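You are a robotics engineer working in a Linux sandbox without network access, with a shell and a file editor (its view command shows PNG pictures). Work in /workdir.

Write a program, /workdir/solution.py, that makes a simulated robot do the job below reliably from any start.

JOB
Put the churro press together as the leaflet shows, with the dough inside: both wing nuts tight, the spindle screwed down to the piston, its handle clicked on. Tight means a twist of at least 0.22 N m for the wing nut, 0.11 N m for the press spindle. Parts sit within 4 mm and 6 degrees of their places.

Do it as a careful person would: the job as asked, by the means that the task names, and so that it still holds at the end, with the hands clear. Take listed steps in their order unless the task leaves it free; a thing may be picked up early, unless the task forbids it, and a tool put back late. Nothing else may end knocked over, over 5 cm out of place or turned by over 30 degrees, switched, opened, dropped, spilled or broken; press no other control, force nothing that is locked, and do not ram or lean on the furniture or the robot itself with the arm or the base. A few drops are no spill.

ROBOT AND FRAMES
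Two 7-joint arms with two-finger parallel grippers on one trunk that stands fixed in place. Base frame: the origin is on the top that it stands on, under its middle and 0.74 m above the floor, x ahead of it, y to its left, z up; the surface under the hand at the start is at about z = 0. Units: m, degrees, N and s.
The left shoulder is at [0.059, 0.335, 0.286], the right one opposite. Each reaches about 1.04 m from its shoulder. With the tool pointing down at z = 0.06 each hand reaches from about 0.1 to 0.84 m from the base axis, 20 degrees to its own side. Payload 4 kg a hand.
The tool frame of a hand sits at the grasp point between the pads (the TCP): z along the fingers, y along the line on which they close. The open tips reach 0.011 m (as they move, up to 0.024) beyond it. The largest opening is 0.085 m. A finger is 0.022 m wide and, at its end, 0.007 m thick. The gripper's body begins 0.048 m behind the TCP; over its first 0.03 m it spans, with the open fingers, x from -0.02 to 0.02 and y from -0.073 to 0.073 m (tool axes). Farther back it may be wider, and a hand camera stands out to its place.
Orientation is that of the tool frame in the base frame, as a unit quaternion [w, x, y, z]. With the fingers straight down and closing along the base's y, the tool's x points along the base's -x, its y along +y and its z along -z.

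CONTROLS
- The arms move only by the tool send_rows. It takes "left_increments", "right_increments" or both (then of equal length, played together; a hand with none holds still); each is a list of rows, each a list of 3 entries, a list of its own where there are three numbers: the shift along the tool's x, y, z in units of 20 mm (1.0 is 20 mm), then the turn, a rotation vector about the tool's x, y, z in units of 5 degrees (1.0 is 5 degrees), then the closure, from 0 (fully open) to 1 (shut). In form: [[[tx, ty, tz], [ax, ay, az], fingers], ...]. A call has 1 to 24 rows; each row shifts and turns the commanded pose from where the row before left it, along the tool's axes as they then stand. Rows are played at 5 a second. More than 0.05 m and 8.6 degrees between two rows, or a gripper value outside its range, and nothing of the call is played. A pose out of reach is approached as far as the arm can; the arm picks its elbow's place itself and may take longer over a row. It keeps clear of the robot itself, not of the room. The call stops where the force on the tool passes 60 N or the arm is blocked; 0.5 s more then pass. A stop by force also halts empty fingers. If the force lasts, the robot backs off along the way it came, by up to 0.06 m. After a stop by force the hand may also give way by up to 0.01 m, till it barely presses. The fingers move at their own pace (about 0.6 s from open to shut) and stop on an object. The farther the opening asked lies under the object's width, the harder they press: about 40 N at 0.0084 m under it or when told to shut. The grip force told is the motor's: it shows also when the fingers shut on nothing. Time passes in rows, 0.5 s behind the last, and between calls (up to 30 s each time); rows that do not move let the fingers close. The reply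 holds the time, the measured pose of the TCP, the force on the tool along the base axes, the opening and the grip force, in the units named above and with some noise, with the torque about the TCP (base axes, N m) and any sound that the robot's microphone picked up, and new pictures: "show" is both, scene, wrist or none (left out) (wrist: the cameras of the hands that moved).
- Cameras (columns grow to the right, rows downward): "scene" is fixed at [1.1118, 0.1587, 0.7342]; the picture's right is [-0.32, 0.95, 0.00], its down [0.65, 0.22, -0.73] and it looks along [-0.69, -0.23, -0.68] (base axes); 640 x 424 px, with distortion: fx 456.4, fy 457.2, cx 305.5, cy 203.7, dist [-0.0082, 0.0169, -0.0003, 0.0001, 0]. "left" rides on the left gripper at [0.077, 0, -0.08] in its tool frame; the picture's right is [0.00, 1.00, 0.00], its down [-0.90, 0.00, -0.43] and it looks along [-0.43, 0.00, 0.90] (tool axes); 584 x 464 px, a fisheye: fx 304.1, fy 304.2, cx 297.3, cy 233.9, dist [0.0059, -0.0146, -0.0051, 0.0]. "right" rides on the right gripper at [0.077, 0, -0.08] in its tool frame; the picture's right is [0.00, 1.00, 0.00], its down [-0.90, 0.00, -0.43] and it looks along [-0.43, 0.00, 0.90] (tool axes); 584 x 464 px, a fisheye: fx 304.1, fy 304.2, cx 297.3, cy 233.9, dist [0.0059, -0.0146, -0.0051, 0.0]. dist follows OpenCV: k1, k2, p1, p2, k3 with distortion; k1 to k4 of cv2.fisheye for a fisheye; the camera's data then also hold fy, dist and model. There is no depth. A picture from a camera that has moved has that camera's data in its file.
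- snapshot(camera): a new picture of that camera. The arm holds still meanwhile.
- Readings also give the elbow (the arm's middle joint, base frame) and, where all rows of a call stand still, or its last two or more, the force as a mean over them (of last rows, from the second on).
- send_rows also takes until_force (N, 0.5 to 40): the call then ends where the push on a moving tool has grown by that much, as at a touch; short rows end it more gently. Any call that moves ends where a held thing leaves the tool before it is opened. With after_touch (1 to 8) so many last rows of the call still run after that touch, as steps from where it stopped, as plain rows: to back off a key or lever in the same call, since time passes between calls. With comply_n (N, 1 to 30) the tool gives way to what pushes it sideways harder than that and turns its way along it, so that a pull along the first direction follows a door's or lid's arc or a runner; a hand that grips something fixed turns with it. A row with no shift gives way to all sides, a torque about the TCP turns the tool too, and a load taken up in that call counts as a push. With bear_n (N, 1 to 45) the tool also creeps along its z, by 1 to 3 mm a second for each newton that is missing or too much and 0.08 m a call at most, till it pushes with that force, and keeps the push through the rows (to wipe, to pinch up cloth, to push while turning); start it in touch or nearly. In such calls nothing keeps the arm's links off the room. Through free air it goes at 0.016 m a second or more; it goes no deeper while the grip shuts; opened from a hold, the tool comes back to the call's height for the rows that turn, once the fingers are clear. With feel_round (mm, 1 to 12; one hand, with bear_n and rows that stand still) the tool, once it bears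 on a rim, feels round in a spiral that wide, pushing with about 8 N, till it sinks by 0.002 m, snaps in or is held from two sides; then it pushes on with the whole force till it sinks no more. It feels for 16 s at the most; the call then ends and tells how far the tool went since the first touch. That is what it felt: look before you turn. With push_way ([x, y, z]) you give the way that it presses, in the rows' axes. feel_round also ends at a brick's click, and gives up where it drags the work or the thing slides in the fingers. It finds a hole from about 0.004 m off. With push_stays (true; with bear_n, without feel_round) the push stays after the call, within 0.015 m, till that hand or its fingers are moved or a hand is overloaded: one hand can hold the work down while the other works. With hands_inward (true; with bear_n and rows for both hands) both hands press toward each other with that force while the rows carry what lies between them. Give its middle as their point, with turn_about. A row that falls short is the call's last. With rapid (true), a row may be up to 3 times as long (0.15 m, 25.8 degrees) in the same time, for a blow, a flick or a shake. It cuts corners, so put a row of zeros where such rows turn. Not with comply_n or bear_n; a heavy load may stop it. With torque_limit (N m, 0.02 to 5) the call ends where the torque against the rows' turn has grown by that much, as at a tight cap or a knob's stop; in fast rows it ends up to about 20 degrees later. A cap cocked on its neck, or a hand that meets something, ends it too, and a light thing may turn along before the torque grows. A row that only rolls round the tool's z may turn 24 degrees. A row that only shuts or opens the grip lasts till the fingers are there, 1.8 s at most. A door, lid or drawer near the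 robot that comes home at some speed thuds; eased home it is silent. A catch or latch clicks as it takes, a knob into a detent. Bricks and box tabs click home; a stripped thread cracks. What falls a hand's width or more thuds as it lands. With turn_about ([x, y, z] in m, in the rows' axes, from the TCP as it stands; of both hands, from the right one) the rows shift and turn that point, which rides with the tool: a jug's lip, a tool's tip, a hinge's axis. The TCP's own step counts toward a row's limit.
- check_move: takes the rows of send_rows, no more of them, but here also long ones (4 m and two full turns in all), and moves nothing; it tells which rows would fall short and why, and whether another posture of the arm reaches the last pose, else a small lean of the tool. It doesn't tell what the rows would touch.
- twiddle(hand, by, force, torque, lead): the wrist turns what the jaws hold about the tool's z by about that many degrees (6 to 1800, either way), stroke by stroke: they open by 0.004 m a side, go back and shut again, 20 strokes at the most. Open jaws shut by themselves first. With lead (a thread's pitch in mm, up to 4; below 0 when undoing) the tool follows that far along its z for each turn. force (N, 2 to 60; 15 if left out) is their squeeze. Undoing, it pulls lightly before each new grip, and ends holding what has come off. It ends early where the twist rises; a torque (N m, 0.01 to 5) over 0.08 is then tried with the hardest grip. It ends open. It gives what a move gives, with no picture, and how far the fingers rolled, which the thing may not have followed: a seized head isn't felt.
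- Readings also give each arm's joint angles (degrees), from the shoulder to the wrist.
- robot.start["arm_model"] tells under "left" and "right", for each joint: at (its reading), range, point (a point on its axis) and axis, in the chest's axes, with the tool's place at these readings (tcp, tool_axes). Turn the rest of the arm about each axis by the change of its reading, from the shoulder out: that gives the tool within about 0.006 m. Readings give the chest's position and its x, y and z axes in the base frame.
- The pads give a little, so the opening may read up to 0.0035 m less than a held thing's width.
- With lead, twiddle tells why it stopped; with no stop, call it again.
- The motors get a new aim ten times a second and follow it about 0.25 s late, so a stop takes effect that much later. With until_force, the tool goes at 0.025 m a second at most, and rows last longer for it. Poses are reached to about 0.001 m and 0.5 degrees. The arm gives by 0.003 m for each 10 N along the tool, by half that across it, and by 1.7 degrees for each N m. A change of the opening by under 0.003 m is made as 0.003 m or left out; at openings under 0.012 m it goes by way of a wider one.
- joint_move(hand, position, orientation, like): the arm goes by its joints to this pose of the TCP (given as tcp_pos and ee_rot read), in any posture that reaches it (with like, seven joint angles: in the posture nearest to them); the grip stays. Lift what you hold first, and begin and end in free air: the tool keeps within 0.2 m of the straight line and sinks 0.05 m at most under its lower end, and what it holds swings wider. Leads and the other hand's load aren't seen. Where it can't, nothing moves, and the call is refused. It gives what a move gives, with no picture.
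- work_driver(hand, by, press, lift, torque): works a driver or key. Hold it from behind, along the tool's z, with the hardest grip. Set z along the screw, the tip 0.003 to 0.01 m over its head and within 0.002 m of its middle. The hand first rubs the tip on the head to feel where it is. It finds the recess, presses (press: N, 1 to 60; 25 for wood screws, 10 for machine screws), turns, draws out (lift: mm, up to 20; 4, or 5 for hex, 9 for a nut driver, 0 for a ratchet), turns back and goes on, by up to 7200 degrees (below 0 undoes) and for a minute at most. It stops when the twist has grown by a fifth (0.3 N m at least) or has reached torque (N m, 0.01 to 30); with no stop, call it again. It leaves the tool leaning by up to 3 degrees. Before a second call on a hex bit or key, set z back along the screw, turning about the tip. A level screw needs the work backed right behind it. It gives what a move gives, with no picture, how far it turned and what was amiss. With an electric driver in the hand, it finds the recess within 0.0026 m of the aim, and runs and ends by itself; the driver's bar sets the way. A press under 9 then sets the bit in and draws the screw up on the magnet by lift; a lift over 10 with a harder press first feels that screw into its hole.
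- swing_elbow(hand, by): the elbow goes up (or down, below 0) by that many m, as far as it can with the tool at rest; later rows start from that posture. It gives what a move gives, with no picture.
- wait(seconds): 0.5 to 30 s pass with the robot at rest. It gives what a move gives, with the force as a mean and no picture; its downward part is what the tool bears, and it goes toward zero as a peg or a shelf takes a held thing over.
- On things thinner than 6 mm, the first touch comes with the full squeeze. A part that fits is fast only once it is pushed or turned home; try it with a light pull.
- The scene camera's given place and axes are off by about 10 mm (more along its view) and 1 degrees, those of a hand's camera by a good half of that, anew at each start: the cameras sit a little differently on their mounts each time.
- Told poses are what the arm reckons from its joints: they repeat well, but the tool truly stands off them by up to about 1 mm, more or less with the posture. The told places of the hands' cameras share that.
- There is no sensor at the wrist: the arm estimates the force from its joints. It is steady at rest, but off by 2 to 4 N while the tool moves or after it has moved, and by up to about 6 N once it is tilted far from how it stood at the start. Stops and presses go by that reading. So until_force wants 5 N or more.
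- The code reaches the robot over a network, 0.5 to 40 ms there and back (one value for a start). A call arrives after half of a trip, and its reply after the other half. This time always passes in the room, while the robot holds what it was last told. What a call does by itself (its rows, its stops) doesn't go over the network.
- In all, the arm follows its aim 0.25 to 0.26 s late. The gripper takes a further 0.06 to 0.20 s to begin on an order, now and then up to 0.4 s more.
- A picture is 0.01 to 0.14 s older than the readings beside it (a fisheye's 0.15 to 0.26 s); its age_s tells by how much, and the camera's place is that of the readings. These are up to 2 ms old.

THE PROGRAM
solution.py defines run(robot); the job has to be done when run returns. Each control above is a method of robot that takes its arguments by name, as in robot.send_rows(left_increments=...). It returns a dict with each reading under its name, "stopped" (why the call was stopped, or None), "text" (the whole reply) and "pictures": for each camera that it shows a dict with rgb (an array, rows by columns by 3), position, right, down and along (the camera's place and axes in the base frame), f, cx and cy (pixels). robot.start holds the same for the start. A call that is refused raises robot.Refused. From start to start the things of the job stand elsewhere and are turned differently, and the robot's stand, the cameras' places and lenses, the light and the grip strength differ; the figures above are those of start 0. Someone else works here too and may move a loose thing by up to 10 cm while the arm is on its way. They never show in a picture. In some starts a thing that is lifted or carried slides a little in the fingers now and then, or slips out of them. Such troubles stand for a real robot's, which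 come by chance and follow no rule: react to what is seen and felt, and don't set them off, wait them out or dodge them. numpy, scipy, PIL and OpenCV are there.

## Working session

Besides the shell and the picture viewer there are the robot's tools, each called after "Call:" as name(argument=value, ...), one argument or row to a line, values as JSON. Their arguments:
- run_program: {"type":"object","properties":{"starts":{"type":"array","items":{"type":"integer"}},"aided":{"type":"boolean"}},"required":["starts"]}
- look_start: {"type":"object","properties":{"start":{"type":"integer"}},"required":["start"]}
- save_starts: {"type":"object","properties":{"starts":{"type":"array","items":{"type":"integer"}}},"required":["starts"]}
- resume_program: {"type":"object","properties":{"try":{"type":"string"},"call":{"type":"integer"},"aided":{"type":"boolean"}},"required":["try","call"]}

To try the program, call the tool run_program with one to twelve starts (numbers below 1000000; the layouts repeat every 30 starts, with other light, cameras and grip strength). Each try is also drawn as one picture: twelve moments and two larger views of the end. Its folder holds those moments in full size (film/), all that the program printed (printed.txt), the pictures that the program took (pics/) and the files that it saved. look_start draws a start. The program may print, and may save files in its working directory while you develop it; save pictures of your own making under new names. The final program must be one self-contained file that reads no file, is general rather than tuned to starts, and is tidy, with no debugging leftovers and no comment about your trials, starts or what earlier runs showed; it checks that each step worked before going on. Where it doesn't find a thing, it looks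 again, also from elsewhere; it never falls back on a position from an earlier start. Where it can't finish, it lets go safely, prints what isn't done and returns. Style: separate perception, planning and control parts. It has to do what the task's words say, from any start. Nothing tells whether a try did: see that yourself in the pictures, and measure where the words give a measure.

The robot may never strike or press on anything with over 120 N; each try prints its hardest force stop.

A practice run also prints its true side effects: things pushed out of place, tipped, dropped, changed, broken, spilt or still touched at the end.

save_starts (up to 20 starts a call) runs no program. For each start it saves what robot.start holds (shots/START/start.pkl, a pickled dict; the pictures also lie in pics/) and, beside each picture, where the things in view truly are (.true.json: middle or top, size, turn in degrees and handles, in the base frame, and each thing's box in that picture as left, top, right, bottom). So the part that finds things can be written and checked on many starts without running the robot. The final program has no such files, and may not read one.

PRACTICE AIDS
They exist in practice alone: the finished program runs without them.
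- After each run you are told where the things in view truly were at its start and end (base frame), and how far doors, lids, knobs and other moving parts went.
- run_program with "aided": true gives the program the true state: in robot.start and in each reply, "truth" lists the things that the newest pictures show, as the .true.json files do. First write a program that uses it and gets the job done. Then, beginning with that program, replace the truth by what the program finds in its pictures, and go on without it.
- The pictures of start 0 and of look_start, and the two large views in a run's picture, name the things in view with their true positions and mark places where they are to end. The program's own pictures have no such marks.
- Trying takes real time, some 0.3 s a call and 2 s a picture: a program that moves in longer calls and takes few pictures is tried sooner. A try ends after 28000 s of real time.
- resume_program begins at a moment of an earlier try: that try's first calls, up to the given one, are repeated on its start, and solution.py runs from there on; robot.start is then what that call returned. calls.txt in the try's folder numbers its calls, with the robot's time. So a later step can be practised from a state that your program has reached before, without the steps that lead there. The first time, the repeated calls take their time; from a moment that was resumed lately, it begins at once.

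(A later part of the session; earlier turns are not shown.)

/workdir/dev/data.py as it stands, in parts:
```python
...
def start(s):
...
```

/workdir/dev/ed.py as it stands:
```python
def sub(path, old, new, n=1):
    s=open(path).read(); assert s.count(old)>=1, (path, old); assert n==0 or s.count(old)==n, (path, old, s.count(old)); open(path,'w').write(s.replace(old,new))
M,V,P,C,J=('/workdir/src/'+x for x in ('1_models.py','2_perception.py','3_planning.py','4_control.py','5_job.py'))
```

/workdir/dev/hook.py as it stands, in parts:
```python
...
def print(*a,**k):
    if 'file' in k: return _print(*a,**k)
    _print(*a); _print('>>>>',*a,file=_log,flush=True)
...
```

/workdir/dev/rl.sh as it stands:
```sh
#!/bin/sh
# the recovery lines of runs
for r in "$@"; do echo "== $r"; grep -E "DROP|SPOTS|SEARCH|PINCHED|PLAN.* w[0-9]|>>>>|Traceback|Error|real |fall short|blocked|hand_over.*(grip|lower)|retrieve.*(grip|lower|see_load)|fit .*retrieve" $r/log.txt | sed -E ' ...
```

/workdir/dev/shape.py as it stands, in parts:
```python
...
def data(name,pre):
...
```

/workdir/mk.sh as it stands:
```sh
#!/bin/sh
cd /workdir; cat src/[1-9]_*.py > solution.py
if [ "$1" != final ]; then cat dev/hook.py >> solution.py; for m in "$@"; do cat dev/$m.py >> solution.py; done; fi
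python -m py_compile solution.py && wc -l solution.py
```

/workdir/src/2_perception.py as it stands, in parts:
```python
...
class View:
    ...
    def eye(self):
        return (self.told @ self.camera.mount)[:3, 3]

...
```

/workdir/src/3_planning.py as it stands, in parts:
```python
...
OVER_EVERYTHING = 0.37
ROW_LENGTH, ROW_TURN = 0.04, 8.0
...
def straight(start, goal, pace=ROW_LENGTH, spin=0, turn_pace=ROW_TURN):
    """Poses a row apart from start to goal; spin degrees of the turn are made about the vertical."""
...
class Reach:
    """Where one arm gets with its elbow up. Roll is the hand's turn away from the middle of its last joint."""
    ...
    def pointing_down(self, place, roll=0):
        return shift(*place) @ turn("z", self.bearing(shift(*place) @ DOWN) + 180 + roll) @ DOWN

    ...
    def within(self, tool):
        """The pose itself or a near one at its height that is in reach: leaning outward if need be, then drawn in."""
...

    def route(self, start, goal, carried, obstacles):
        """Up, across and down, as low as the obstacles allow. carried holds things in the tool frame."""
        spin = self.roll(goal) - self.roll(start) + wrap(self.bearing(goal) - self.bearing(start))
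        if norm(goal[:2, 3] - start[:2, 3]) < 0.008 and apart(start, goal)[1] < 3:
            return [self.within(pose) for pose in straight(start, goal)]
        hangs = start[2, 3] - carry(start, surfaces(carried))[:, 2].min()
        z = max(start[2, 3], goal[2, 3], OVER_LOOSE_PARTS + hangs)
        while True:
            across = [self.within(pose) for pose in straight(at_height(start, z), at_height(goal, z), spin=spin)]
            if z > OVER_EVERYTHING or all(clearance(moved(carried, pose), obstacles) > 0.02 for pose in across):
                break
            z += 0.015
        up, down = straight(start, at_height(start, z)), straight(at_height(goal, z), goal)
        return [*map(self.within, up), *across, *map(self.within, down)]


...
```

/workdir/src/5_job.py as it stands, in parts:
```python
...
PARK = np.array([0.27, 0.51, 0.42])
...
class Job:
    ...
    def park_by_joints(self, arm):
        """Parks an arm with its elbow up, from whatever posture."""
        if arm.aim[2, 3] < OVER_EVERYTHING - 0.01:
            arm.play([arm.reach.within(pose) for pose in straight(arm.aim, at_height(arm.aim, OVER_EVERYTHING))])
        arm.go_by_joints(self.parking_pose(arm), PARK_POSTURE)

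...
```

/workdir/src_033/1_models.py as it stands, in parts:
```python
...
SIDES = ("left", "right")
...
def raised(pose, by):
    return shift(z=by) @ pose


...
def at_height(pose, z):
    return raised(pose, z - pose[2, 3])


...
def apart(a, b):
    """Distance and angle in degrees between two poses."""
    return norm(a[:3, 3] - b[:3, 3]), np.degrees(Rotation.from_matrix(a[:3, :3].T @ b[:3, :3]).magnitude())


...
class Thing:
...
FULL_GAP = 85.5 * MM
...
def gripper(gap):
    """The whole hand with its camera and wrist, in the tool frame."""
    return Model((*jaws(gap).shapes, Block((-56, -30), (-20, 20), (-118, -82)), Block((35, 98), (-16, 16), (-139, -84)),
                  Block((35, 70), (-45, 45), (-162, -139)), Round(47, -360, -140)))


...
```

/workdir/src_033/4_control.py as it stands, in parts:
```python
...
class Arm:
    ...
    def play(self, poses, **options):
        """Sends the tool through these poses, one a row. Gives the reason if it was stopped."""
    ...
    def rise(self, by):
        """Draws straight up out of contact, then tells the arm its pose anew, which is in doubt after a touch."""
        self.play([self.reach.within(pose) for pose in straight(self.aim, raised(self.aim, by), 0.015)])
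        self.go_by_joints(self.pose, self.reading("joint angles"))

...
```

```bash
cd /workdir; grep -n -B8 -A6 "was refused" runs/034_start71/log.txt | cut -c1-220; echo; grep -n -B32 -A30 "does not get tight" runs/034_start71/log.txt | cut -c1-200
```

```text
1-1 t1 L look_at_scene.park_by_joints.play 1  p[433.6, 153.5, 369.8] y0 J7 144 J3 -42 e0.69 F[2.7, -2.4, 0.0] T0.23 g85.3/0.1  
2-2 t9 L look_at_scene.park_by_joints.go_by_joints joint_move  p[269.7, 510.1, 419.9] y-140 J7 1 J3 4 e0.71 F[2.2, -3.1, 0.1] T-0.06 g85.3/0.0  
3-3 t16 R look_at_scene.park_by_joints.go_by_joints joint_move  p[270.4, -510.1, 420.3] y140 J7 1 J3 0 e0.70 F[-1.1, 1.8, 1.9] T-0.03 g85.3/0.0  
4-4 snapshot scene 
5:>>>> nozzle: send_rows was refused: row 16 steps farther than a row can; nothing moved
6-5 t18 L let_go.set_fingers.play 1  p[269.9, 510.0, 419.8] y-140 J7 1 J3 4 e0.71 F[2.1, -3.0, 0.1] T-0.06 g85.3/0.0  
7-6 t19 L free_hand.rise.play 4  p[269.4, 509.5, 469.7] y-140 J7 1 J3 5 e0.71 F[0.5, -2.9, -1.4] T0.11 g85.3/0.1  
8-7 t20 L free_hand.rise.go_by_joints joint_move  p[269.5, 509.6, 469.4] y-140 J7 1 J3 5 e0.71 F[0.4, -3.0, -1.4] T0.11 g85.3/0.0  
9-8 t25 L travel.follow.play 24  p[521.4, -21.5, 263.5] y102 J7 27 J3 -34 e0.59 F[-0.3, -0.3, 0.4] T0.01 g85.3/0.0  
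10-9 snapshot left look_down.look
11-      fit use.calibrate stand q0.86 at[504.1, -41.0, 2.5] h149.9 tilt0.3 moved[-0.6, -1.9, 2.5] 

316-173 t253 L screw.roll.play 8 torque_limit=0.35 p[547.9, -66.5, 221.7] y70 J7 53 J3 -49 e0.53 F[-1.0, -0.9, 0.4] T0.08 g16.8/43.9  
317-174 t254 L let_go.set_fingers.play 1  p[547.9, -66.6, 221.7] y70 J7 53 J3 -49 e0.53 F[0.0, -1.1, -0.5] T0.08 g50.8/0.0  
318-175 t257 L screw.roll.play 8  p[547.3, -66.8, 221.3] y-110 J7 -91 J3 51 e0.53 F[1.0, -0.8, -1.5] T0.11 g50.8/0.0  
319-176 t258 L grip.set_fingers.play 1  p[547.5, -67.1, 221.5] y-110 J7 -91 J3 51 e0.53 F[2.7, -1.4, -2.2] T0.16 g16.8/43.8  
320-177 t262 L screw.roll.play 8 torque_limit=0.35 p[547.6, -66.8, 221.1] y70 J7 53 J3 -49 e0.53 F[1.8, -1.8, 1.9] T0.09 g16.8/43.7  
321-178 t263 L let_go.set_fingers.play 1  p[547.6, -66.8, 221.0] y70 J7 53 J3 -49 e0.53 F[2.9, -1.8, 1.5] T0.16 g50.8/0.1  
322-179 t266 L screw.roll.play 8  p[547.5, -67.2, 220.6] y-110 J7 -91 J3 51 e0.53 F[2.2, 0.3, 0.3] T0.22 g50.8/0.0  
323-180 t267 L grip.set_fingers.play 1  p[547.8, -66.8, 220.3] y-110 J7 -91 J3 51 e0.53 F[3.2, -0.6, 0.3] T0.27 g16.8/43.6  
324-181 t270 L screw.roll.play 8 torque_limit=0.35 p[547.6, -67.2, 219.7] y70 J7 53 J3 -49 e0.53 F[1.1, -1.9, -0.8] T0.13 g16.8/43.8  
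325-182 t271 L let_go.set_fingers.play 1  p[547.6, -67.2, 219.6] y70 J7 53 J3 -49 e0.53 F[2.0, -1.4, -0.9] T0.15 g50.8/0.0  
326-183 t275 L screw.roll.play 8  p[547.1, -67.1, 219.3] y-110 J7 -91 J3 52 e0.53 F[3.6, -2.0, -1.5] T0.12 g50.8/0.1  
327-184 t276 L grip.set_fingers.play 1  p[547.6, -67.1, 219.3] y-110 J7 -91 J3 52 e0.53 F[5.4, -2.3, -2.2] T0.12 g16.8/44.0  
328-185 t279 L screw.roll.play 8 torque_limit=0.35 p[547.9, -66.7, 218.9] y70 J7 53 J3 -49 e0.53 F[1.9, -1.4, 1.1] T0.09 g16.8/43.9  
329-186 t280 L let_go.set_fingers.play 1  p[547.9, -66.7, 218.8] y70 J7 53 J3 -49 e0.53 F[2.2, -1.1, 0.4] T0.0 g50.8/0.0  
330-187 t283 L screw.roll.play 8  p[547.6, -66.5, 218.5] y-109 J7 -91 J3 51 e0.53 F[1.6, 0.6, -1.4] T0.09 g50.8/0.1  
331-188 t284 L grip.set_fingers.play 1  p[547.8, -67.0, 218.9] y-109 J7 -91 J3 51 e0.53 F[2.7, 0.0, -1.7] T-0.06 g16.8/43.5  
332-189 t290 L screw.roll.play 8 torque_limit=0.35 p[547.7, -67.1, 218.5] y70 J7 52 J3 -52 e0.52 F[2.4, -3.7, -0.1] T0.25 g16.8/44.6  
333-190 t291 L let_go.set_fingers.play 1  p[547.7, -67.1, 218.6] y70 J7 52 J3 -52 e0.52 F[2.1, -2.5, 0.1] T0.1 g50.8/0.1  
334-191 t295 L screw.roll.play 8  p[547.5, -66.9, 218.3] y-110 J7 -91 J3 51 e0.53 F[1.4, -0.3, 0.3] T0.07 g50.8/0.0  
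335-192 t296 L grip.set_fingers.play 1  p[547.9, -66.6, 218.3] y-110 J7 -91 J3 53 e0.53 F[2.0, -1.0, 1.1] T0.13 g16.8/43.4  
336-193 t300 L screw.roll.play 15 torque_limit=0.35 p[547.6, -67.6, 217.6] y70 J7 77 J3 18 e0.56 F[2.8, -1.4, -1.2] T0.01 g16.8/43.5  
337-194 t301 L let_go.set_fingers.play 1  p[547.6, -67.6, 217.5] y70 J7 77 J3 18 e0.56 F[2.1, -1.1, -1.3] T0.05 g50.4/0.0  
338-195 t304 L screw.roll.play 8  p[547.4, -67.3, 217.5] y-110 J7 -88 J3 59 e0.52 F[0.7, -0.6, 1.4] T0.1 g50.4/0.0  
339-196 t305 L grip.set_fingers.play 1  p[547.7, -67.2, 218.0] y-110 J7 -88 J3 59 e0.52 F[3.2, -0.7, 1.4] T0.07 g16.8/43.7  
340-197 t309 L screw.roll.play 15 torque_limit=0.35 p[547.7, -67.1, 217.6] y112 J7 41 J3 32 e0.55 F[2.2, -1.4, -1.4] T-0.06 g16.0/43.5 stopped in row 13 (left hand): the torque grew by the amount aske
341-198 t310 L tighten_nut.roll.play 2  p[547.7, -67.3, 217.6] y105 J7 47 J3 31 e0.55 F[2.4, -2.6, 0.4] T0.6 g16.0/43.5  
342-199 t311 L twist.rest.play 1  p[547.7, -67.3, 217.6] y105 J7 47 J3 31 e0.55 F[3.8, -3.0, -0.1] T0.44 g16.0/43.8  
343-200 t312 L tighten_nut.roll.play 1  p[547.7, -67.3, 217.6] y98 J7 54 J3 29 e0.55 F[1.6, -3.0, 0.7] T0.77 g16.0/43.5  
344-201 t312 L twist.rest.play 1  p[547.7, -67.3, 217.6] y97 J7 54 J3 29 e0.55 F[1.9, -2.3, 0.7] T0.64 g16.0/44.2  
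345-202 t313 L twist.rest.play 1  p[547.7, -67.3, 217.6] y97 J7 54 J3 29 e0.55 F[1.7, -2.2, 0.7] T0.56 g16.0/43.5  
346-203 t314 L let_go.set_fingers.play 1  p[547.7, -67.3, 217.6] y96 J7 55 J3 29 e0.55 F[1.4, -1.4, 0.5] T0.3 g39.9/0.1  
347-204 t315 L twist.rest.play 1  p[547.7, -67.3, 217.6] y96 J7 55 J3 29 e0.55 F[1.3, -1.4, 0.5] T0.3 g39.9/0.0  
348:>>>> first wing nut: it does not get tight
349-205 t316 L let_go.set_fingers.play 1  p[547.7, -67.3, 217.5] y96 J7 55 J3 29 e0.55 F[1.3, -1.4, 0.6] T0.29 g50.0/0.1  
350-206 t317 L free_hand.rise.play 4  p[547.6, -67.0, 268.1] y96 J7 54 J3 28 e0.56 F[0.0, -1.9, -1.3] T0.07 g50.0/0.0  
351-207 t318 L free_hand.rise.go_by_joints joint_move  p[547.5, -67.0, 267.6] y96 J7 54 J3 28 e0.56 F[-0.1, -1.8, -1.4] T0.07 g50.0/0.0  
352-208 snapshot left look_at_press.look
353-      fit see_stand.fitted stand q0.95 at[501.3, -40.2, -0.3] h-30.5 tilt0.0 moved[-0.2, 0.3, -0.3] 
354-      fit confirm.see_part nut q0.73 at[548.8, -66.8, 191.7] h123.2 tilt0.0 moved[1.0, -0.8, -0.0] 
355-209 t321 L travel.follow.play 8  p[548.7, -66.9, 246.9] y123 J7 28 J3 32 e0.55 F[3.1, -1.6, -1.5] T0.1 g39.9/0.0  
356-210 snapshot left look_at_press.look
357-      fit see_stand.fitted stand q0.93 at[501.3, -40.0, -0.5] h-30.6 tilt0.0 moved[-0.2, 0.1, -0.5] 
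358-      fit grip_on_press.see_part nut q0.77 at[548.1, -66.6, 190.1] h124.0 tilt0.1 moved[0.3, 0.4, -1.5] 
359-211 t322 L move.follow.play 3  p[548.0, -66.8, 239.5] y124 J7 28 J3 32 e0.55 F[2.7, -0.8, -0.1] T0.34 g39.9/0.0  
360-212 t324 L reach_in.lower.play 7 until_force=8 p[547.8, -66.7, 216.9] y124 J7 30 J3 34 e0.55 F[2.0, -0.5, 0.0] T0.17 g39.9/0.0  
361-213 t325 L grip.set_fingers.play 1  p[547.9, -66.7, 217.3] y124 J7 30 J3 34 e0.55 F[1.3, -0.2, 0.6] T0.11 g16.8/43.9  
362-214 t326 L screw.roll.play 5 torque_limit=0.35 p[547.8, -66.4, 217.3] y100 J7 52 J3 28 e0.56 F[2.8, -1.1, -1.7] T0.04 g16.0/43.7 stopped in row 3 (left hand): the torque grew by the amount asked; 
363-215 t327 L tighten_nut.roll.play 2  p[547.8, -66.7, 217.3] y93 J7 57 J3 26 e0.56 F[2.9, -1.3, -1.4] T1.05 g16.4/43.6  
364-216 t328 L twist.rest.play 1  p[547.8, -66.7, 217.3] y93 J7 58 J3 26 e0.56 F[1.8, -0.1, -0.8] T0.88 g16.4/44.0  
365-217 t329 L twist.rest.play 1  p[547.8, -66.7, 217.3] y93 J7 58 J3 26 e0.56 F[3.2, -1.2, -1.4] T0.81 g16.4/44.0  
366-218 t330 L let_go.set_fingers.play 1  p[547.9, -66.7, 217.4] y92 J7 59 J3 26 e0.56 F[1.8, -0.3, -0.8] T-0.05 g40.3/0.0  
367-219 t330 L twist.rest.play 1  p[547.9, -66.7, 217.2] y92 J7 59 J3 26 e0.56 F[1.9, -0.3, -0.8] T-0.04 g40.3/0.1  
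368-220 t331 L let_go.set_fingers.play 1  p[547.9, -66.7, 217.3] y92 J7 59 J3 26 e0.56 F[1.9, -0.3, -0.7] T-0.05 g40.3/0.1  
369-221 t332 L withdraw.rise.play 3  p[548.4, -66.6, 254.9] y92 J7 58 J3 26 e0.56 F[2.9, 0.0, 1.5] T0.27 g40.3/0.1  
370-222 t333 L withdraw.rise.go_by_joints joint_move  p[548.4, -66.6, 255.3] y92 J7 58 J3 26 e0.56 F[2.8, 0.0, 1.6] T0.27 g40.3/0.0  
371-223 snapshot left look_at_press.look
372-      fit see_stand.fitted stand q0.98 at[501.2, -40.2, -0.2] h-30.6 tilt0.0 moved[0.1, -0.2, -0.2] 
373-      fit confirm.see_part nut q0.69 at[548.8, -68.5, 191.7] h122.7 tilt0.0 moved[-0.4, -0.1, -0.2] 
374->>>> first wing nut: done
375-224 check_move left every row is in reach
376-      PLAN left cost 2.5 of 8 best 2.5 tilt 8 yaw -134 at [734. 137.  32.] way 180
377-225 t339 L travel.follow.play 24  p[733.6, 137.7, 149.3] y-134 J7 -52 J3 47 e0.46 F[2.2, -0.3, -1.5] T0.14 g40.3/0.1  
378-226 t340 L fit_part.take.raise_elbow swing_elbow  p[733.9, 137.5, 150.2] y-134 J7 -57 J3 30 e0.48 F[2.9, 0.5, -1.5] T0.34 g40.3/0.1  
```

```bash
cd /workdir; ls dev; W=170 dev/rl.sh runs/034_start65 runs/034_start67 | grep -v done
```

```text
P.py
base.py
cam.py
cfg.py
col.py
crop.py
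data.py
dd.py
e1.py
e10.py
e11.py
e12.py
e13.py
e14.py
e15.py
e2.py
e3.py
e4.py
e5.py
e6.py
e7.py
e8.py
e9.py
ed.py
fast.py
fc.py
fit0.py
g3.pkl
geo.py
h1.py
hook.py
inject.py
ins.sh
l1.pkl
l1.py
l2.py
l3.py
l4.py
lf.py
lf2.py
lf3.py
lf4.py
m1.pkl
m1.py
m1.txt
m1neg.pkl
m1neg.txt
m2.py
m3.py
n1.py
nov.py
reach.py
refit.py
rl.sh
shape.py
show.py
slides.py
sp.py
stats.py
t1.py
t2.py
t3.py
t4.py
t5.py
t6.py
t7.py
tight.py
tum.py
tumble.py
v.py
x1.py
x2.py
x3.py
x4.py
x5.py
xdough.py
== runs/034_start65
>>>> dough: it slipped out of the fingers
SPOTS [[300, -263], [312, -213], [105, -171], [156, -57], [285, 21], [460, -1], [160, -403]] leaflet [(array([251., 262.]), 54)] []
SEARCH 3 views 4 tiles at [ 300. -263.    4.] -> dough q0.75 at [ 317. -225.   24.] tilt 92 14s
PLAN left cost 11.8 of 80 best 11.7 tilt 13 yaw 62 at [ 320. -219.   36.] w44.4 over 103 set False
fit retrieve.pick_up dough q0.51 at[328.8, -205.1, 25.5] h-27.8 tilt91.9 moved[0.5, 0.9, -0.3] 
PINCHED dough q0.65 at [454.   1. 446.] tilt 57 moved 8.5 13
PINCHED dough q0.65 at [454.   2. 445.] tilt 62 moved 2.5 7
fit retrieve.see_load dough q0.51 at[273.7, -510.8, 365.8] h-69.9 tilt8.1 moved[-2.1, 1.1, -0.1] 
fit retrieve.see_load dough q0.52 at[273.2, -510.6, 365.1] h-69.9 tilt8.4 moved[-2.6, 0.7, -0.7] 
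>>>> crossbar: it slipped out of the fingers
SPOTS [[630, 170], [369, 213], [285, 18], [156, -60], [460, -1], [490, 30], [490, 170]] leaflet [(array([245., 249.]), 51)] []
SEARCH 3 views 4 tiles at [630. 170.   4.] -> crossbar q0.98 at [630. 168.  11.] tilt 1 24s
PLAN left cost 0.7 of 31 best 0.0 tilt 0 yaw 38 at [630. 168.  30.] w29.9 over False set False
fit retrieve.pick_up crossbar q1.00 at[630.4, 168.2, 3.6] h38.2 tilt0.8 moved[0.3, -0.1, -0.4] 
fit retrieve.see_load crossbar q0.83 at[629.6, 168.9, 54.4] h37.9 tilt0.1 moved[-0.8, 0.1, -0.2] 
fit retrieve.see_load crossbar q0.90 at[630.2, 169.2, 53.7] h37.9 tilt0.6 moved[-0.1, 0.0, -0.9] 
real 2542
== runs/034_start67
>>>> nozzle: it slipped out of the fingers
SPOTS [[377, -189], [519, -56], [237, -329], [237, -189], [237, -49], [377, -329], [377, -49]] leaflet [(array([233., 231.]), 42)] []
SEARCH 3 views 4 tiles at [ 377. -189.    4.] -> nozzle q0.85 at [ 376. -188.   13.] tilt 1 19s
PLAN left cost 0.0 of 40 best 0.0 tilt 1 yaw 180 at [ 375. -188.   38.] w45.7 over False set False
fit retrieve.pick_up nozzle q0.74 at[375.8, -188.0, 3.9] h-30.4 tilt0.5 moved[-0.1, 0.4, 0.1] 
fit retrieve.see_load nozzle q0.62 at[376.7, -187.0, 53.3] h-30.2 tilt0.6 moved[0.9, 2.0, -0.5] 
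fit retrieve.see_load nozzle q0.84 at[374.5, -186.6, 50.9] h-30.2 tilt0.5 moved[-1.3, 1.2, -3.0] 
fit retrieve.see_load nozzle q0.84 at[374.4, -186.6, 50.9] h-30.2 tilt0.5 moved[-0.0, -0.0, -0.0] 
>>>> nozzle: it slipped out of the fingers
SPOTS [[374, -186], [519, -56], [234, -326], [234, -186], [234, -46], [374, -326], [374, -46]] leaflet [(array([233., 231.]), 42)] []
SEARCH 3 views 4 tiles at [ 374. -186.    4.] -> nozzle q0.82 at [ 375. -182.   13.] tilt 0 19s
PLAN left cost 0.0 of 40 best 0.0 tilt 0 yaw 149 at [ 375. -182.   37.] w45.7 over False set False
fit retrieve.pick_up nozzle q0.81 at[375.2, -181.4, 3.6] h-46.2 tilt0.1 moved[-0.2, 0.1, 0.2] 
fit retrieve.see_load nozzle q0.82 at[375.5, -179.7, 53.9] h-46.1 tilt0.2 moved[-0.4, 1.2, 0.3] 
fit retrieve.see_load nozzle q0.81 at[376.0, -179.9, 54.5] h-46.1 tilt0.2 moved[0.1, 1.3, 0.8] 
real 2404
```

```bash
cd /workdir; cat dev/tight.py; cat dev/t7.py | head -50; export OMP_NUM_THREADS=1 OPENBLAS_NUM_THREADS=1; python dev/tight.py runs/034_* 2>&1 | cut -c1-200 | tail -40
```

```text
import glob,sys,re
for p in sorted(glob.glob(f'/workdir/runs/{sys.argv[1]}_*/log.txt')):
    L=[l for l in open(p) if re.match(r'\d+ t',l)]; out=[]; n=0
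    T=lambda l: float(re.search(r' T(-?[\d.]+) g',l).group(1)); G=lambda l: re.search(r' g([\d.]+)/([\d.]+)',l).groups()
    for a,b in zip(L,L[1:]):
        if 'twist' in a: n+=1
        if 'twist' in a and 'let_go' in b: out.append(f"[{n} steps {T(a):.2f}-{T(b):.2f}={T(a)-T(b):.2f} g{G(a)[0]}/{G(a)[1]}]"); n=0
    print(p.split('/')[3][4:],*out)
from P import *; import data
# plans for all layouts from the truth
for s in range(30):
    d,T=data.start(s); b=Bench([np.array(d["arm_model"][h]["point"][1]) for h in SIDES]); t0=time.time()
    th=lambda t:Thing(MODELS[t['name']],shift(*t['centre'][:2],t['foot_top_z'][0])@turn('z',t['yaw']))
    b.stand=th([t for t in T if t['name']=='stand'][0]); b.loose=[th(t) for t in T if t['name'] in MODELS and t['name']!='stand']
    R={h:Reach(np.array(d['arm_model'][h]['point'][1])+d['chest position']) for h in SIDES}; o=f'{s:2d}'; last='right'
    for p in PARTS:
        c=[x for t in b.loose if t.model is p.model for x in plans(p,t,b,R)]
        if not c: o+=f' {p.name[:3]}:NONE' if any(t.model is p.model for t in b.loose) else ' -'; b.fitted[p]=shift(p.x*MM,0,p.seat*MM); continue
        x=min(c,key=lambda x:x.cost+2*(x.side!=last)); last=x.side; b.loose.remove(x.thing); b.fitted[p]=shift(p.x*MM,0,p.seat*MM)
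        o+=f' {p.name[:3]}:{x.side[0].upper()}{x.lean:<3d}{x.cost:4.1f}'
        if p.pitch or p.model is HANDLE:
            pl=(b.seat(p,p.release+(17 if p.model is HANDLE else 0))@holding(p,0))[:3,3]; o+='(%s)'%','.join('%.0f'%(1e3*norm(R[h].to_wrist(R[h].pointing_down(pl)))) for h in SIDES)
    print(o,round(time.time()-t0,1))
```

View /workdir/runs/034_start65/film.png

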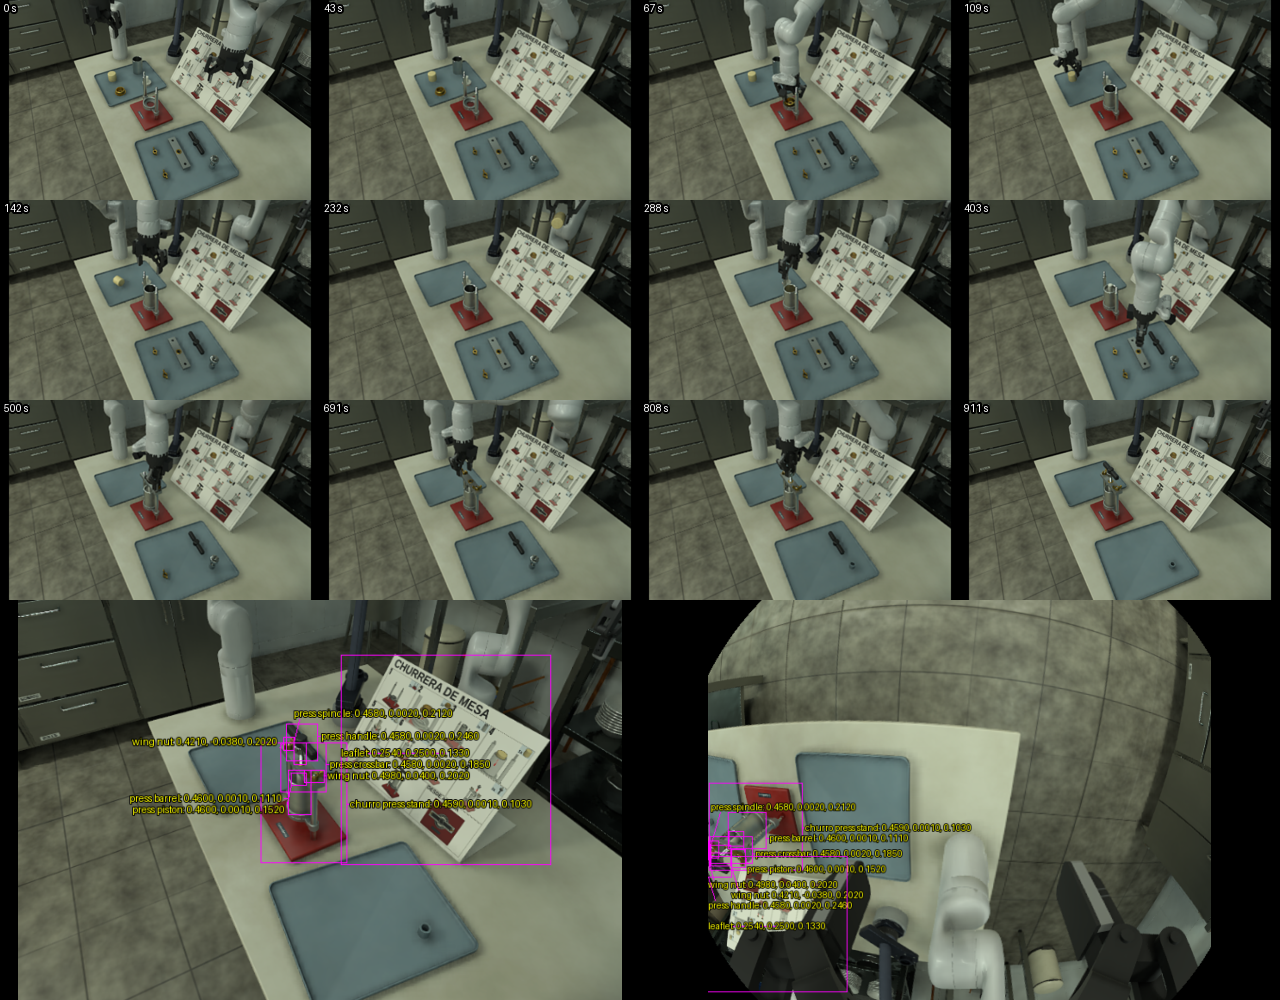

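```bash
cd /workdir; export OMP_NUM_THREADS=1 OPENBLAS_NUM_THREADS=1; python dev/tight.py 034 | cut -c1-220; grep -h "heard" runs/034_*/log.txt | sed -E 's/.*(heard.*)/\1/' | sort | uniq -c
```

```text
start60 [3 steps 0.48-0.10=0.38 g16.4/42.5] [1 steps 0.08-0.09=-0.01 g40.4/0.0] [3 steps 0.67--0.08=0.75 g16.4/42.2] [1 steps -0.06--0.06=0.00 g40.4/0.1] [3 steps 0.68-0.24=0.44 g29.6/42.7] [1 steps 0.25-0.26=-0.01 g53.2
start61 [4 steps 0.70-0.17=0.53 g16.8/33.8] [1 steps 0.17-0.17=0.00 g40.3/0.0] [6 steps 0.53-0.11=0.42 g16.8/33.5] [1 steps 0.11-0.12=-0.01 g40.3/0.2] [3 steps 0.68-0.11=0.57 g29.3/33.9] [1 steps 0.10-0.09=0.01 g53.3/0.1
start62 [3 steps 0.50-0.05=0.45 g16.4/41.1] [1 steps 0.05-0.05=0.00 g40.2/0.1] [18 steps 0.73-0.07=0.66 g17.2/41.1] [1 steps 0.08-0.08=0.00 g41.0/0.1] [3 steps 0.34-0.12=0.22 g29.3/40.6] [1 steps 0.13-0.13=0.00 g53.0/0.1
start63 [10 steps 0.36--0.22=0.58 g16.8/42.3] [1 steps -0.21--0.22=0.01 g40.6/0.0] [5 steps 0.35--0.10=0.45 g16.4/42.4] [1 steps -0.10--0.10=0.00 g40.6/0.0] [3 steps 0.57--0.01=0.58 g29.3/42.8] [1 steps -0.01--0.01=0.00 
start64 [17 steps 0.54-0.05=0.49 g16.0/39.1] [1 steps 0.05-0.06=-0.01 g40.1/0.1] [6 steps 0.57-0.10=0.47 g16.3/38.4] [1 steps 0.08-0.10=-0.02 g40.5/0.1] [3 steps 0.56-0.06=0.50 g29.2/38.5] [1 steps 0.04-0.03=0.01 g53.0/0
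start65 [3 steps 0.41-0.05=0.36 g16.1/40.6] [1 steps 0.05-0.04=0.01 g41.3/0.0] [5 steps 0.33--0.07=0.40 g16.4/40.5] [1 steps -0.07--0.07=0.00 g40.3/0.0] [3 steps 0.60-0.01=0.59 g29.0/40.6] [1 steps 0.02-0.02=0.00 g53.2/0
start66 [4 steps 0.57--0.04=0.61 g17.2/28.5] [1 steps -0.04--0.04=0.00 g40.7/0.0] [3 steps 0.48--0.03=0.51 g16.7/28.6] [1 steps -0.04--0.03=-0.01 g40.7/0.0] [3 steps 0.29--0.15=0.44 g29.3/29.1] [1 steps -0.16--0.15=-0.01
start67 [3 steps 0.47-0.01=0.46 g16.8/33.1] [1 steps 0.01-0.00=0.01 g40.7/0.1] [6 steps 0.43--0.05=0.48 g16.8/32.9] [1 steps -0.07--0.06=-0.01 g40.5/0.0] [3 steps 0.28--0.03=0.31 g29.3/33.0] [1 steps -0.03--0.03=0.00 g53
start68 [4 steps 0.46-0.07=0.39 g16.5/37.7] [1 steps 0.08-0.06=0.02 g40.3/0.2] [2 steps 0.68-0.13=0.55 g16.5/38.1] [1 steps 0.13-0.14=-0.01 g39.9/0.0] [3 steps 0.70--0.04=0.74 g29.0/38.1] [1 steps -0.05--0.04=-0.01 g53.1
start69 [3 steps 0.83-0.27=0.56 g16.8/40.8] [1 steps 0.27-0.27=0.00 g40.3/0.0] [5 steps 0.50-0.00=0.50 g16.3/40.4] [1 steps -0.01-0.00=-0.01 g40.3/0.1] [3 steps 0.34-0.15=0.19 g29.5/40.7] [1 steps 0.15-0.15=0.00 g53.3/0.
start70 [6 steps 0.71-0.21=0.50 g16.7/29.7] [1 steps 0.22-0.20=0.02 g40.9/0.1] [3 steps 0.61-0.21=0.40 g16.7/29.6] [1 steps 0.19-0.20=-0.01 g40.3/0.1] [3 steps 0.41-0.16=0.25 g29.2/29.4] [1 steps 0.17-0.16=0.01 g53.3/0.1
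start71 [3 steps 0.56-0.30=0.26 g16.0/43.5] [1 steps 0.30-0.29=0.01 g39.9/0.0] [2 steps 0.81--0.05=0.86 g16.4/44.0] [1 steps -0.04--0.05=0.01 g40.3/0.1] [3 steps 0.57-0.03=0.54 g16.4/43.6] [1 steps 0.03-0.02=0.01 g39.9/0
     12 heard: snap
      2 heard: thud
```

```bash
cd /workdir; cp -r src src_034; cd dev; cat > w1.py <<'EOF'
from P import *; import data
d,T=data.start(11); rng=np.random.default_rng(0)
for h in SIDES:
    R=Reach(np.array(d['arm_model'][h]['point'][1])+d['chest position']); bad=0; worst=(0,0); n=0
    park=R.pointing_down(PARK*(1,np.sign(R.shoulder[1]),1))
    for k in range(300):
        def rnd(): return R.within(R.pointing_down((rng.uniform(.15,.75),rng.uniform(-.35,.35),rng.uniform(.03,.3)),rng.uniform(-130,130)))
        a=park if k%2 else rnd(); b=rnd()
        way=R.route(a,b,[Thing(gripper(FULL_GAP),np.eye(4))],np.array([[2.,2,0]]))
        st=np.array([apart(p,q) for p,q in zip([a,*way],way)]); n+=len(way)
        if st[:,0].max()>0.05 or st[:,1].max()>8.6: bad+=1; worst=max(worst,tuple(st.max(0)),key=lambda s:max(s[0]/.05,s[1]/8.6))
    print(h,bad,worst,n)
EOF
export OMP_NUM_THREADS=1 OPENBLAS_NUM_THREADS=1; python w1.py
```

```text
left 16 (np.float64(0.03984778246702563), np.float64(9.560988005887538)) 6333
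right 23 (np.float64(0.039089350155227125), np.float64(9.4126065142148)) 6501
```

```bash
cd /workdir/dev; python - <<'EOF'
from ed import *
sub(P, '''    def route(self, start, goal, carried, obstacles):''', '''    def way(self, start, poses):
        """These poses brought within reach, with more between those that thereby come over a row apart."""
        poses = [self.within(pose) for pose in poses]
        return [pose for pair in zip([start, *poses], poses) for pose in straight(*pair, 1.2 * ROW_LENGTH, 0, 1.05 * ROW_TURN)]

    def route(self, start, goal, carried, obstacles):''')
sub(P, '''            return [self.within(pose) for pose in straight(start, goal)]
''', '''            return self.way(start, straight(start, goal))
''')
sub(P, '''        up, down = straight(start, at_height(start, z)), straight(at_height(goal, z), goal)
        return [*map(self.within, up), *across, *map(self.within, down)]
''', '''        return self.way(start, [*straight(start, at_height(start, z)), *across, *straight(at_height(goal, z), goal)])
''')
sub(C, '''        self.play([self.reach.within(pose) for pose in straight(self.aim, raised(self.aim, by), 0.015)])''',
'''        self.play(self.reach.way(self.aim, straight(self.aim, raised(self.aim, by), 0.015)))''')
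sub(J, '''            arm.play([arm.reach.within(pose) for pose in straight(arm.aim, at_height(arm.aim, OVER_EVERYTHING))])''',
'''            arm.play(arm.reach.way(arm.aim, straight(arm.aim, at_height(arm.aim, OVER_EVERYTHING))))''')
EOF
cd ..; ./mk.sh; cd dev; export OMP_NUM_THREADS=1 OPENBLAS_NUM_THREADS=1; cat P.py | head -20; python w1.py
```

```text
2200 solution.py
"""loads the sources for offline use, with drawing helpers"""
import pickle,glob,sys,time,types
src=''.join(open(f).read() for f in sorted(glob.glob('/workdir/src/[1-5]_*.py')))
exec(compile(src,'sol','exec'),globals())
def q2R(q): return Rotation.from_quat([q[1],q[2],q[3],q[0]]).as_matrix()
def hand_of(l,h): return Thing(jaws(l[h+'_finger_gap']),frame(l[h+'_tcp_pos'],q2R(l[h+'_ee_rot'])))
MODELS=dict(stand=STAND,nozzle=NOZZLE,barrel=BARREL,dough=DOUGH,piston=PISTON,crossbar=CROSSBAR,nut=NUT,spindle=SPINDLE,handle=HANDLE)
def overlay(view,thing,others=(),size=400,text='',pad=12,span=2):
    t=trace(thing,view,others,span); uv=view.project(carry(thing.pose,t.points)) if len(t.points) else view.project(thing.place[None])
    c=(uv.min(0)+uv.max(0))/2; half=max(uv.max(0)-uv.min(0))/2+pad; s=size/2/half
    A=np.array([[-s,0,size/2+s*c[0]],[0,-s,size/2+s*c[1]]])
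    im=cv2.warpAffine(view.image,A,(size,size),flags=cv2.INTER_CUBIC); im=(215*np.clip(im,0,1.25)**.75).astype('u1')
    if len(t.points):
        ok=(abs(t.misses(thing.pose))<1.1)&(t.weights>.15)
        for p,o in zip(uv@A[:,:2].T+A[:,2],ok): cv2.circle(im,(int(p[0]*16),int(p[1]*16)),20,(0,255,0) if o else (255,0,255),-1,cv2.LINE_AA,4)
    cv2.putText(im,text,(3,14),0,.45,(255,255,0),1,cv2.LINE_AA); return im
def sheet(ims,cols=4,out='/workdir/pics/t.png'):
    ims=list(ims)
    while len(ims)%cols: ims.append(ims[0]*0)
    cv2.imwrite(out,np.vstack([np.hstack(ims[i:i+cols]) for i in range(0,len(ims),cols)])[...,::-1])
left 0 (0, 0) 6380
right 0 (0, 0) 6564
```

```bash
cd /workdir/dev; export OMP_NUM_THREADS=1 OPENBLAS_NUM_THREADS=1; cat dd.py | head -40; cat inject.py tumble.py cfg.py fast.py; timeout 550 python h1.py | grep new
```

```text
import sys; sys.path.insert(0,'/workdir/dev')
from v import *
def unpng(p): return dict(p,rgb=cv2.imdecode(p['rgb'],1))
def wview(v):
    cam=Camera.__new__(Camera); cam.white=v['white']; cam.mount=v['mount']
    return View(unpng(v['pic']),cam,Thing(jaws(0.0852),v['hand']))
def drops(pre='025'):
    out=[]
    for p in sorted(glob.glob(f'/workdir/runs/{pre}_*/drops.pkl')):
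        for i,r in enumerate(pickle.load(open(p,'rb'))):
            r['id']=p.split('/')[3][9:]+':'+str(i); out.append(r)
    return out
def crop(view,c,half=0.05,size=240):
    px=view.project(np.array([c]))[0]; h=max(half*304/norm(view.eye-c),28); s=size/(2*h)
    M=np.array([[s,0,-(px[0]-h)*s],[0,s,-(px[1]-h)*s]])
    return cv2.warpAffine(np.clip(view.image**0.6*230,0,255).astype(np.uint8),M,(size,size),flags=cv2.INTER_CUBIC),M
if __name__=='__main__':
    ims=[]
    for r in sorted(drops(),key=lambda r:r['model']):
        if r['truth'] and r['truth']['tilt']>8 and len(r['views'])>1:
            im,_=crop(wview(r['views'][1]),r['truth']['centre'],0.65*max(r['truth']['size'])); cv2.putText(im,f"{r['id']} {r['model']} {r['truth']['tilt']}",(3,12),0,0.45,(255,255,0)); ims.append(im)
    save(ims,7)


# ---- practice only: opens the fingers at a given row of a carry ----
_play0=Arm.play
def _play(self,poses,**o):
    k=_S.get('drop')
    if k is None or not self.load: return _play0(self,poses,**o)
    if o: k=0; poses=[self.aim]*3
    if k>=len(poses): _S['drop']=k-len(poses); return _play0(self,poses,**o)
    _S['drop']=None; poses=poses[:k+3]
    while len(poses)>24: _play0(self,poses[:10]); poses=poses[10:]; k-=10
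    rows=self.rows(poses); self.gap=min(FULL_GAP,self.reading('finger_gap')+0.02)
    for r in list(rows.values())[0][k:]: r[2]=float(np.clip(1-self.gap/FULL_GAP,0,1))
    self.link.call('send_rows',**rows); self.aim=poses[-1]; lost,self.load=self.held[0],None; self.rest(3); _w('      DROP at',(poses[min(k,len(poses)-1)][:3,3]*1e3).round())
    raise Slipped(lost)
Arm.play=_play


# ---- practice only: drops parts from a tilted hand ----
_take0=Job.take
def _take(self,part):
    way=_take0(self,part); k=PARTS.index(part)
    if 'rng' not in _S:
        _S['rng']=np.random.default_rng(int(self.scenes[0].picture['rgb'].sum())+SEED); _S['todo']=set(_S['rng'].choice(CHOICE,HOW_MANY,replace=False).tolist()); _w('      TODO',_S['todo'])
    if k not in _S['todo']: return way
    _S['todo'].discard(k); rng=_S['rng']; arm=self.arm
    if rng.random()<PLAIN: _S['drop']=int(rng.integers(4,26)); return way
    lf=[t for t in self.link.robot.start['truth'] if t['name']=='leaflet']; obst=self.bench.things()+[Thing(LEAFLET,shift(*t['centre'][:2])@turn('z',t['yaw'])) for t in lf]
    self.travel(at_height(arm.aim,0.16+0.04*(part.model is BARREL)))
    arm.raise_elbow()
    for _ in range(200):
        a=rng.uniform(0,6.3); r=np.radians(rng.uniform(60,85))*np.array([np.cos(a),np.sin(a),0]); goal=shift(*rng.uniform(-0.03,0.03,2))@arm.aim@nudge([0,0,0,*r]); poses=straight(arm.aim,goal)
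        if min(room_between([Thing(gripper(0.06),p)],obst) for p in poses[::-3])>0.02 and surfaces([Thing(gripper(0.06),goal)])[:,2].min()>0.05 and norm(arm.reach.to_wrist(goal))<0.58 and arm.can_follow(poses): break
    back=arm.aim; arm.follow(poses); lost=arm.held[0]; arm.let_go(FULL_GAP); arm.rest(4); arm.follow(straight(arm.aim,back)); _w('      DROP tilted at',(lost.place*1e3).round())
    raise Slipped(lost)
Job.take=_take
SEED,CHOICE,HOW_MANY,PLAIN=2,[5,7,8],3,0.1


# ---- fast mode: no screwing, no click ----
for _p in PARTS:
    if _p.pitch: object.__setattr__(_p,'seat',_p.release)
    if _p.model is HANDLE:
        for _k in ('entry','release','seat'): object.__setattr__(_p,_k,getattr(_p,_k)+10.3)
def _screw(self,part): self.arm.let_go(open_gap(part))
Job.screw=_screw
Job.click=lambda self,part:None
new 033_start18 90 169 q0.68 275324 |  84 q0.72 263780 |  91 q0.72 263657 |   7 q0.70 259514
new 033_start18 90  91 q0.79 345445 |  95 q0.78 336717 |   8 q0.74 304054 | 174 q0.67 270826
new 033_start18 90 101 q0.80 332120 |  86 q0.75 311028 |   8 q0.73 295199 | 168 q0.70 289575
new 033_start18 0   1 q0.89 419590 | 180 q0.82 402300 |  88 q0.72 272173 |  91 q0.68 261427
new 033_start20 0 179 q0.77 360154 |   4 q0.82 359613 | 117 q0.77 354409 |  75 q0.79 330113
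new 033_start26 0   1 q0.88 412807 | 179 q0.80 384351 |  88 q0.66 240008 |  91 q0.64 227637
new 1:8 0   3 q0.85 377876 | 176 q0.77 350295 | 101 q0.77 349243 |  95 q0.79 326467
new 26:8 5 172 q0.73 293195 |   4 q0.74 279250 |  90 q0.52 117425 |  88 q0.50 113919
new 28:8 0   2 q0.86 386708 | 179 q0.78 365771 |  84 q0.84 355859 | 108 q0.77 316625
new 29:8 5 174 q0.89 455050 |  80 q0.85 434917 | 101 q0.84 430232 |   6 q0.91 424019
new 3:8 16 166 q0.81 404308 | 109 q0.81 402978 |  71 q0.81 397888 |  12 q0.83 377502
new 8:7 0   2 q0.87 402721 | 178 q0.78 370184 | 103 q0.76 346451 |  78 q0.76 345316
```

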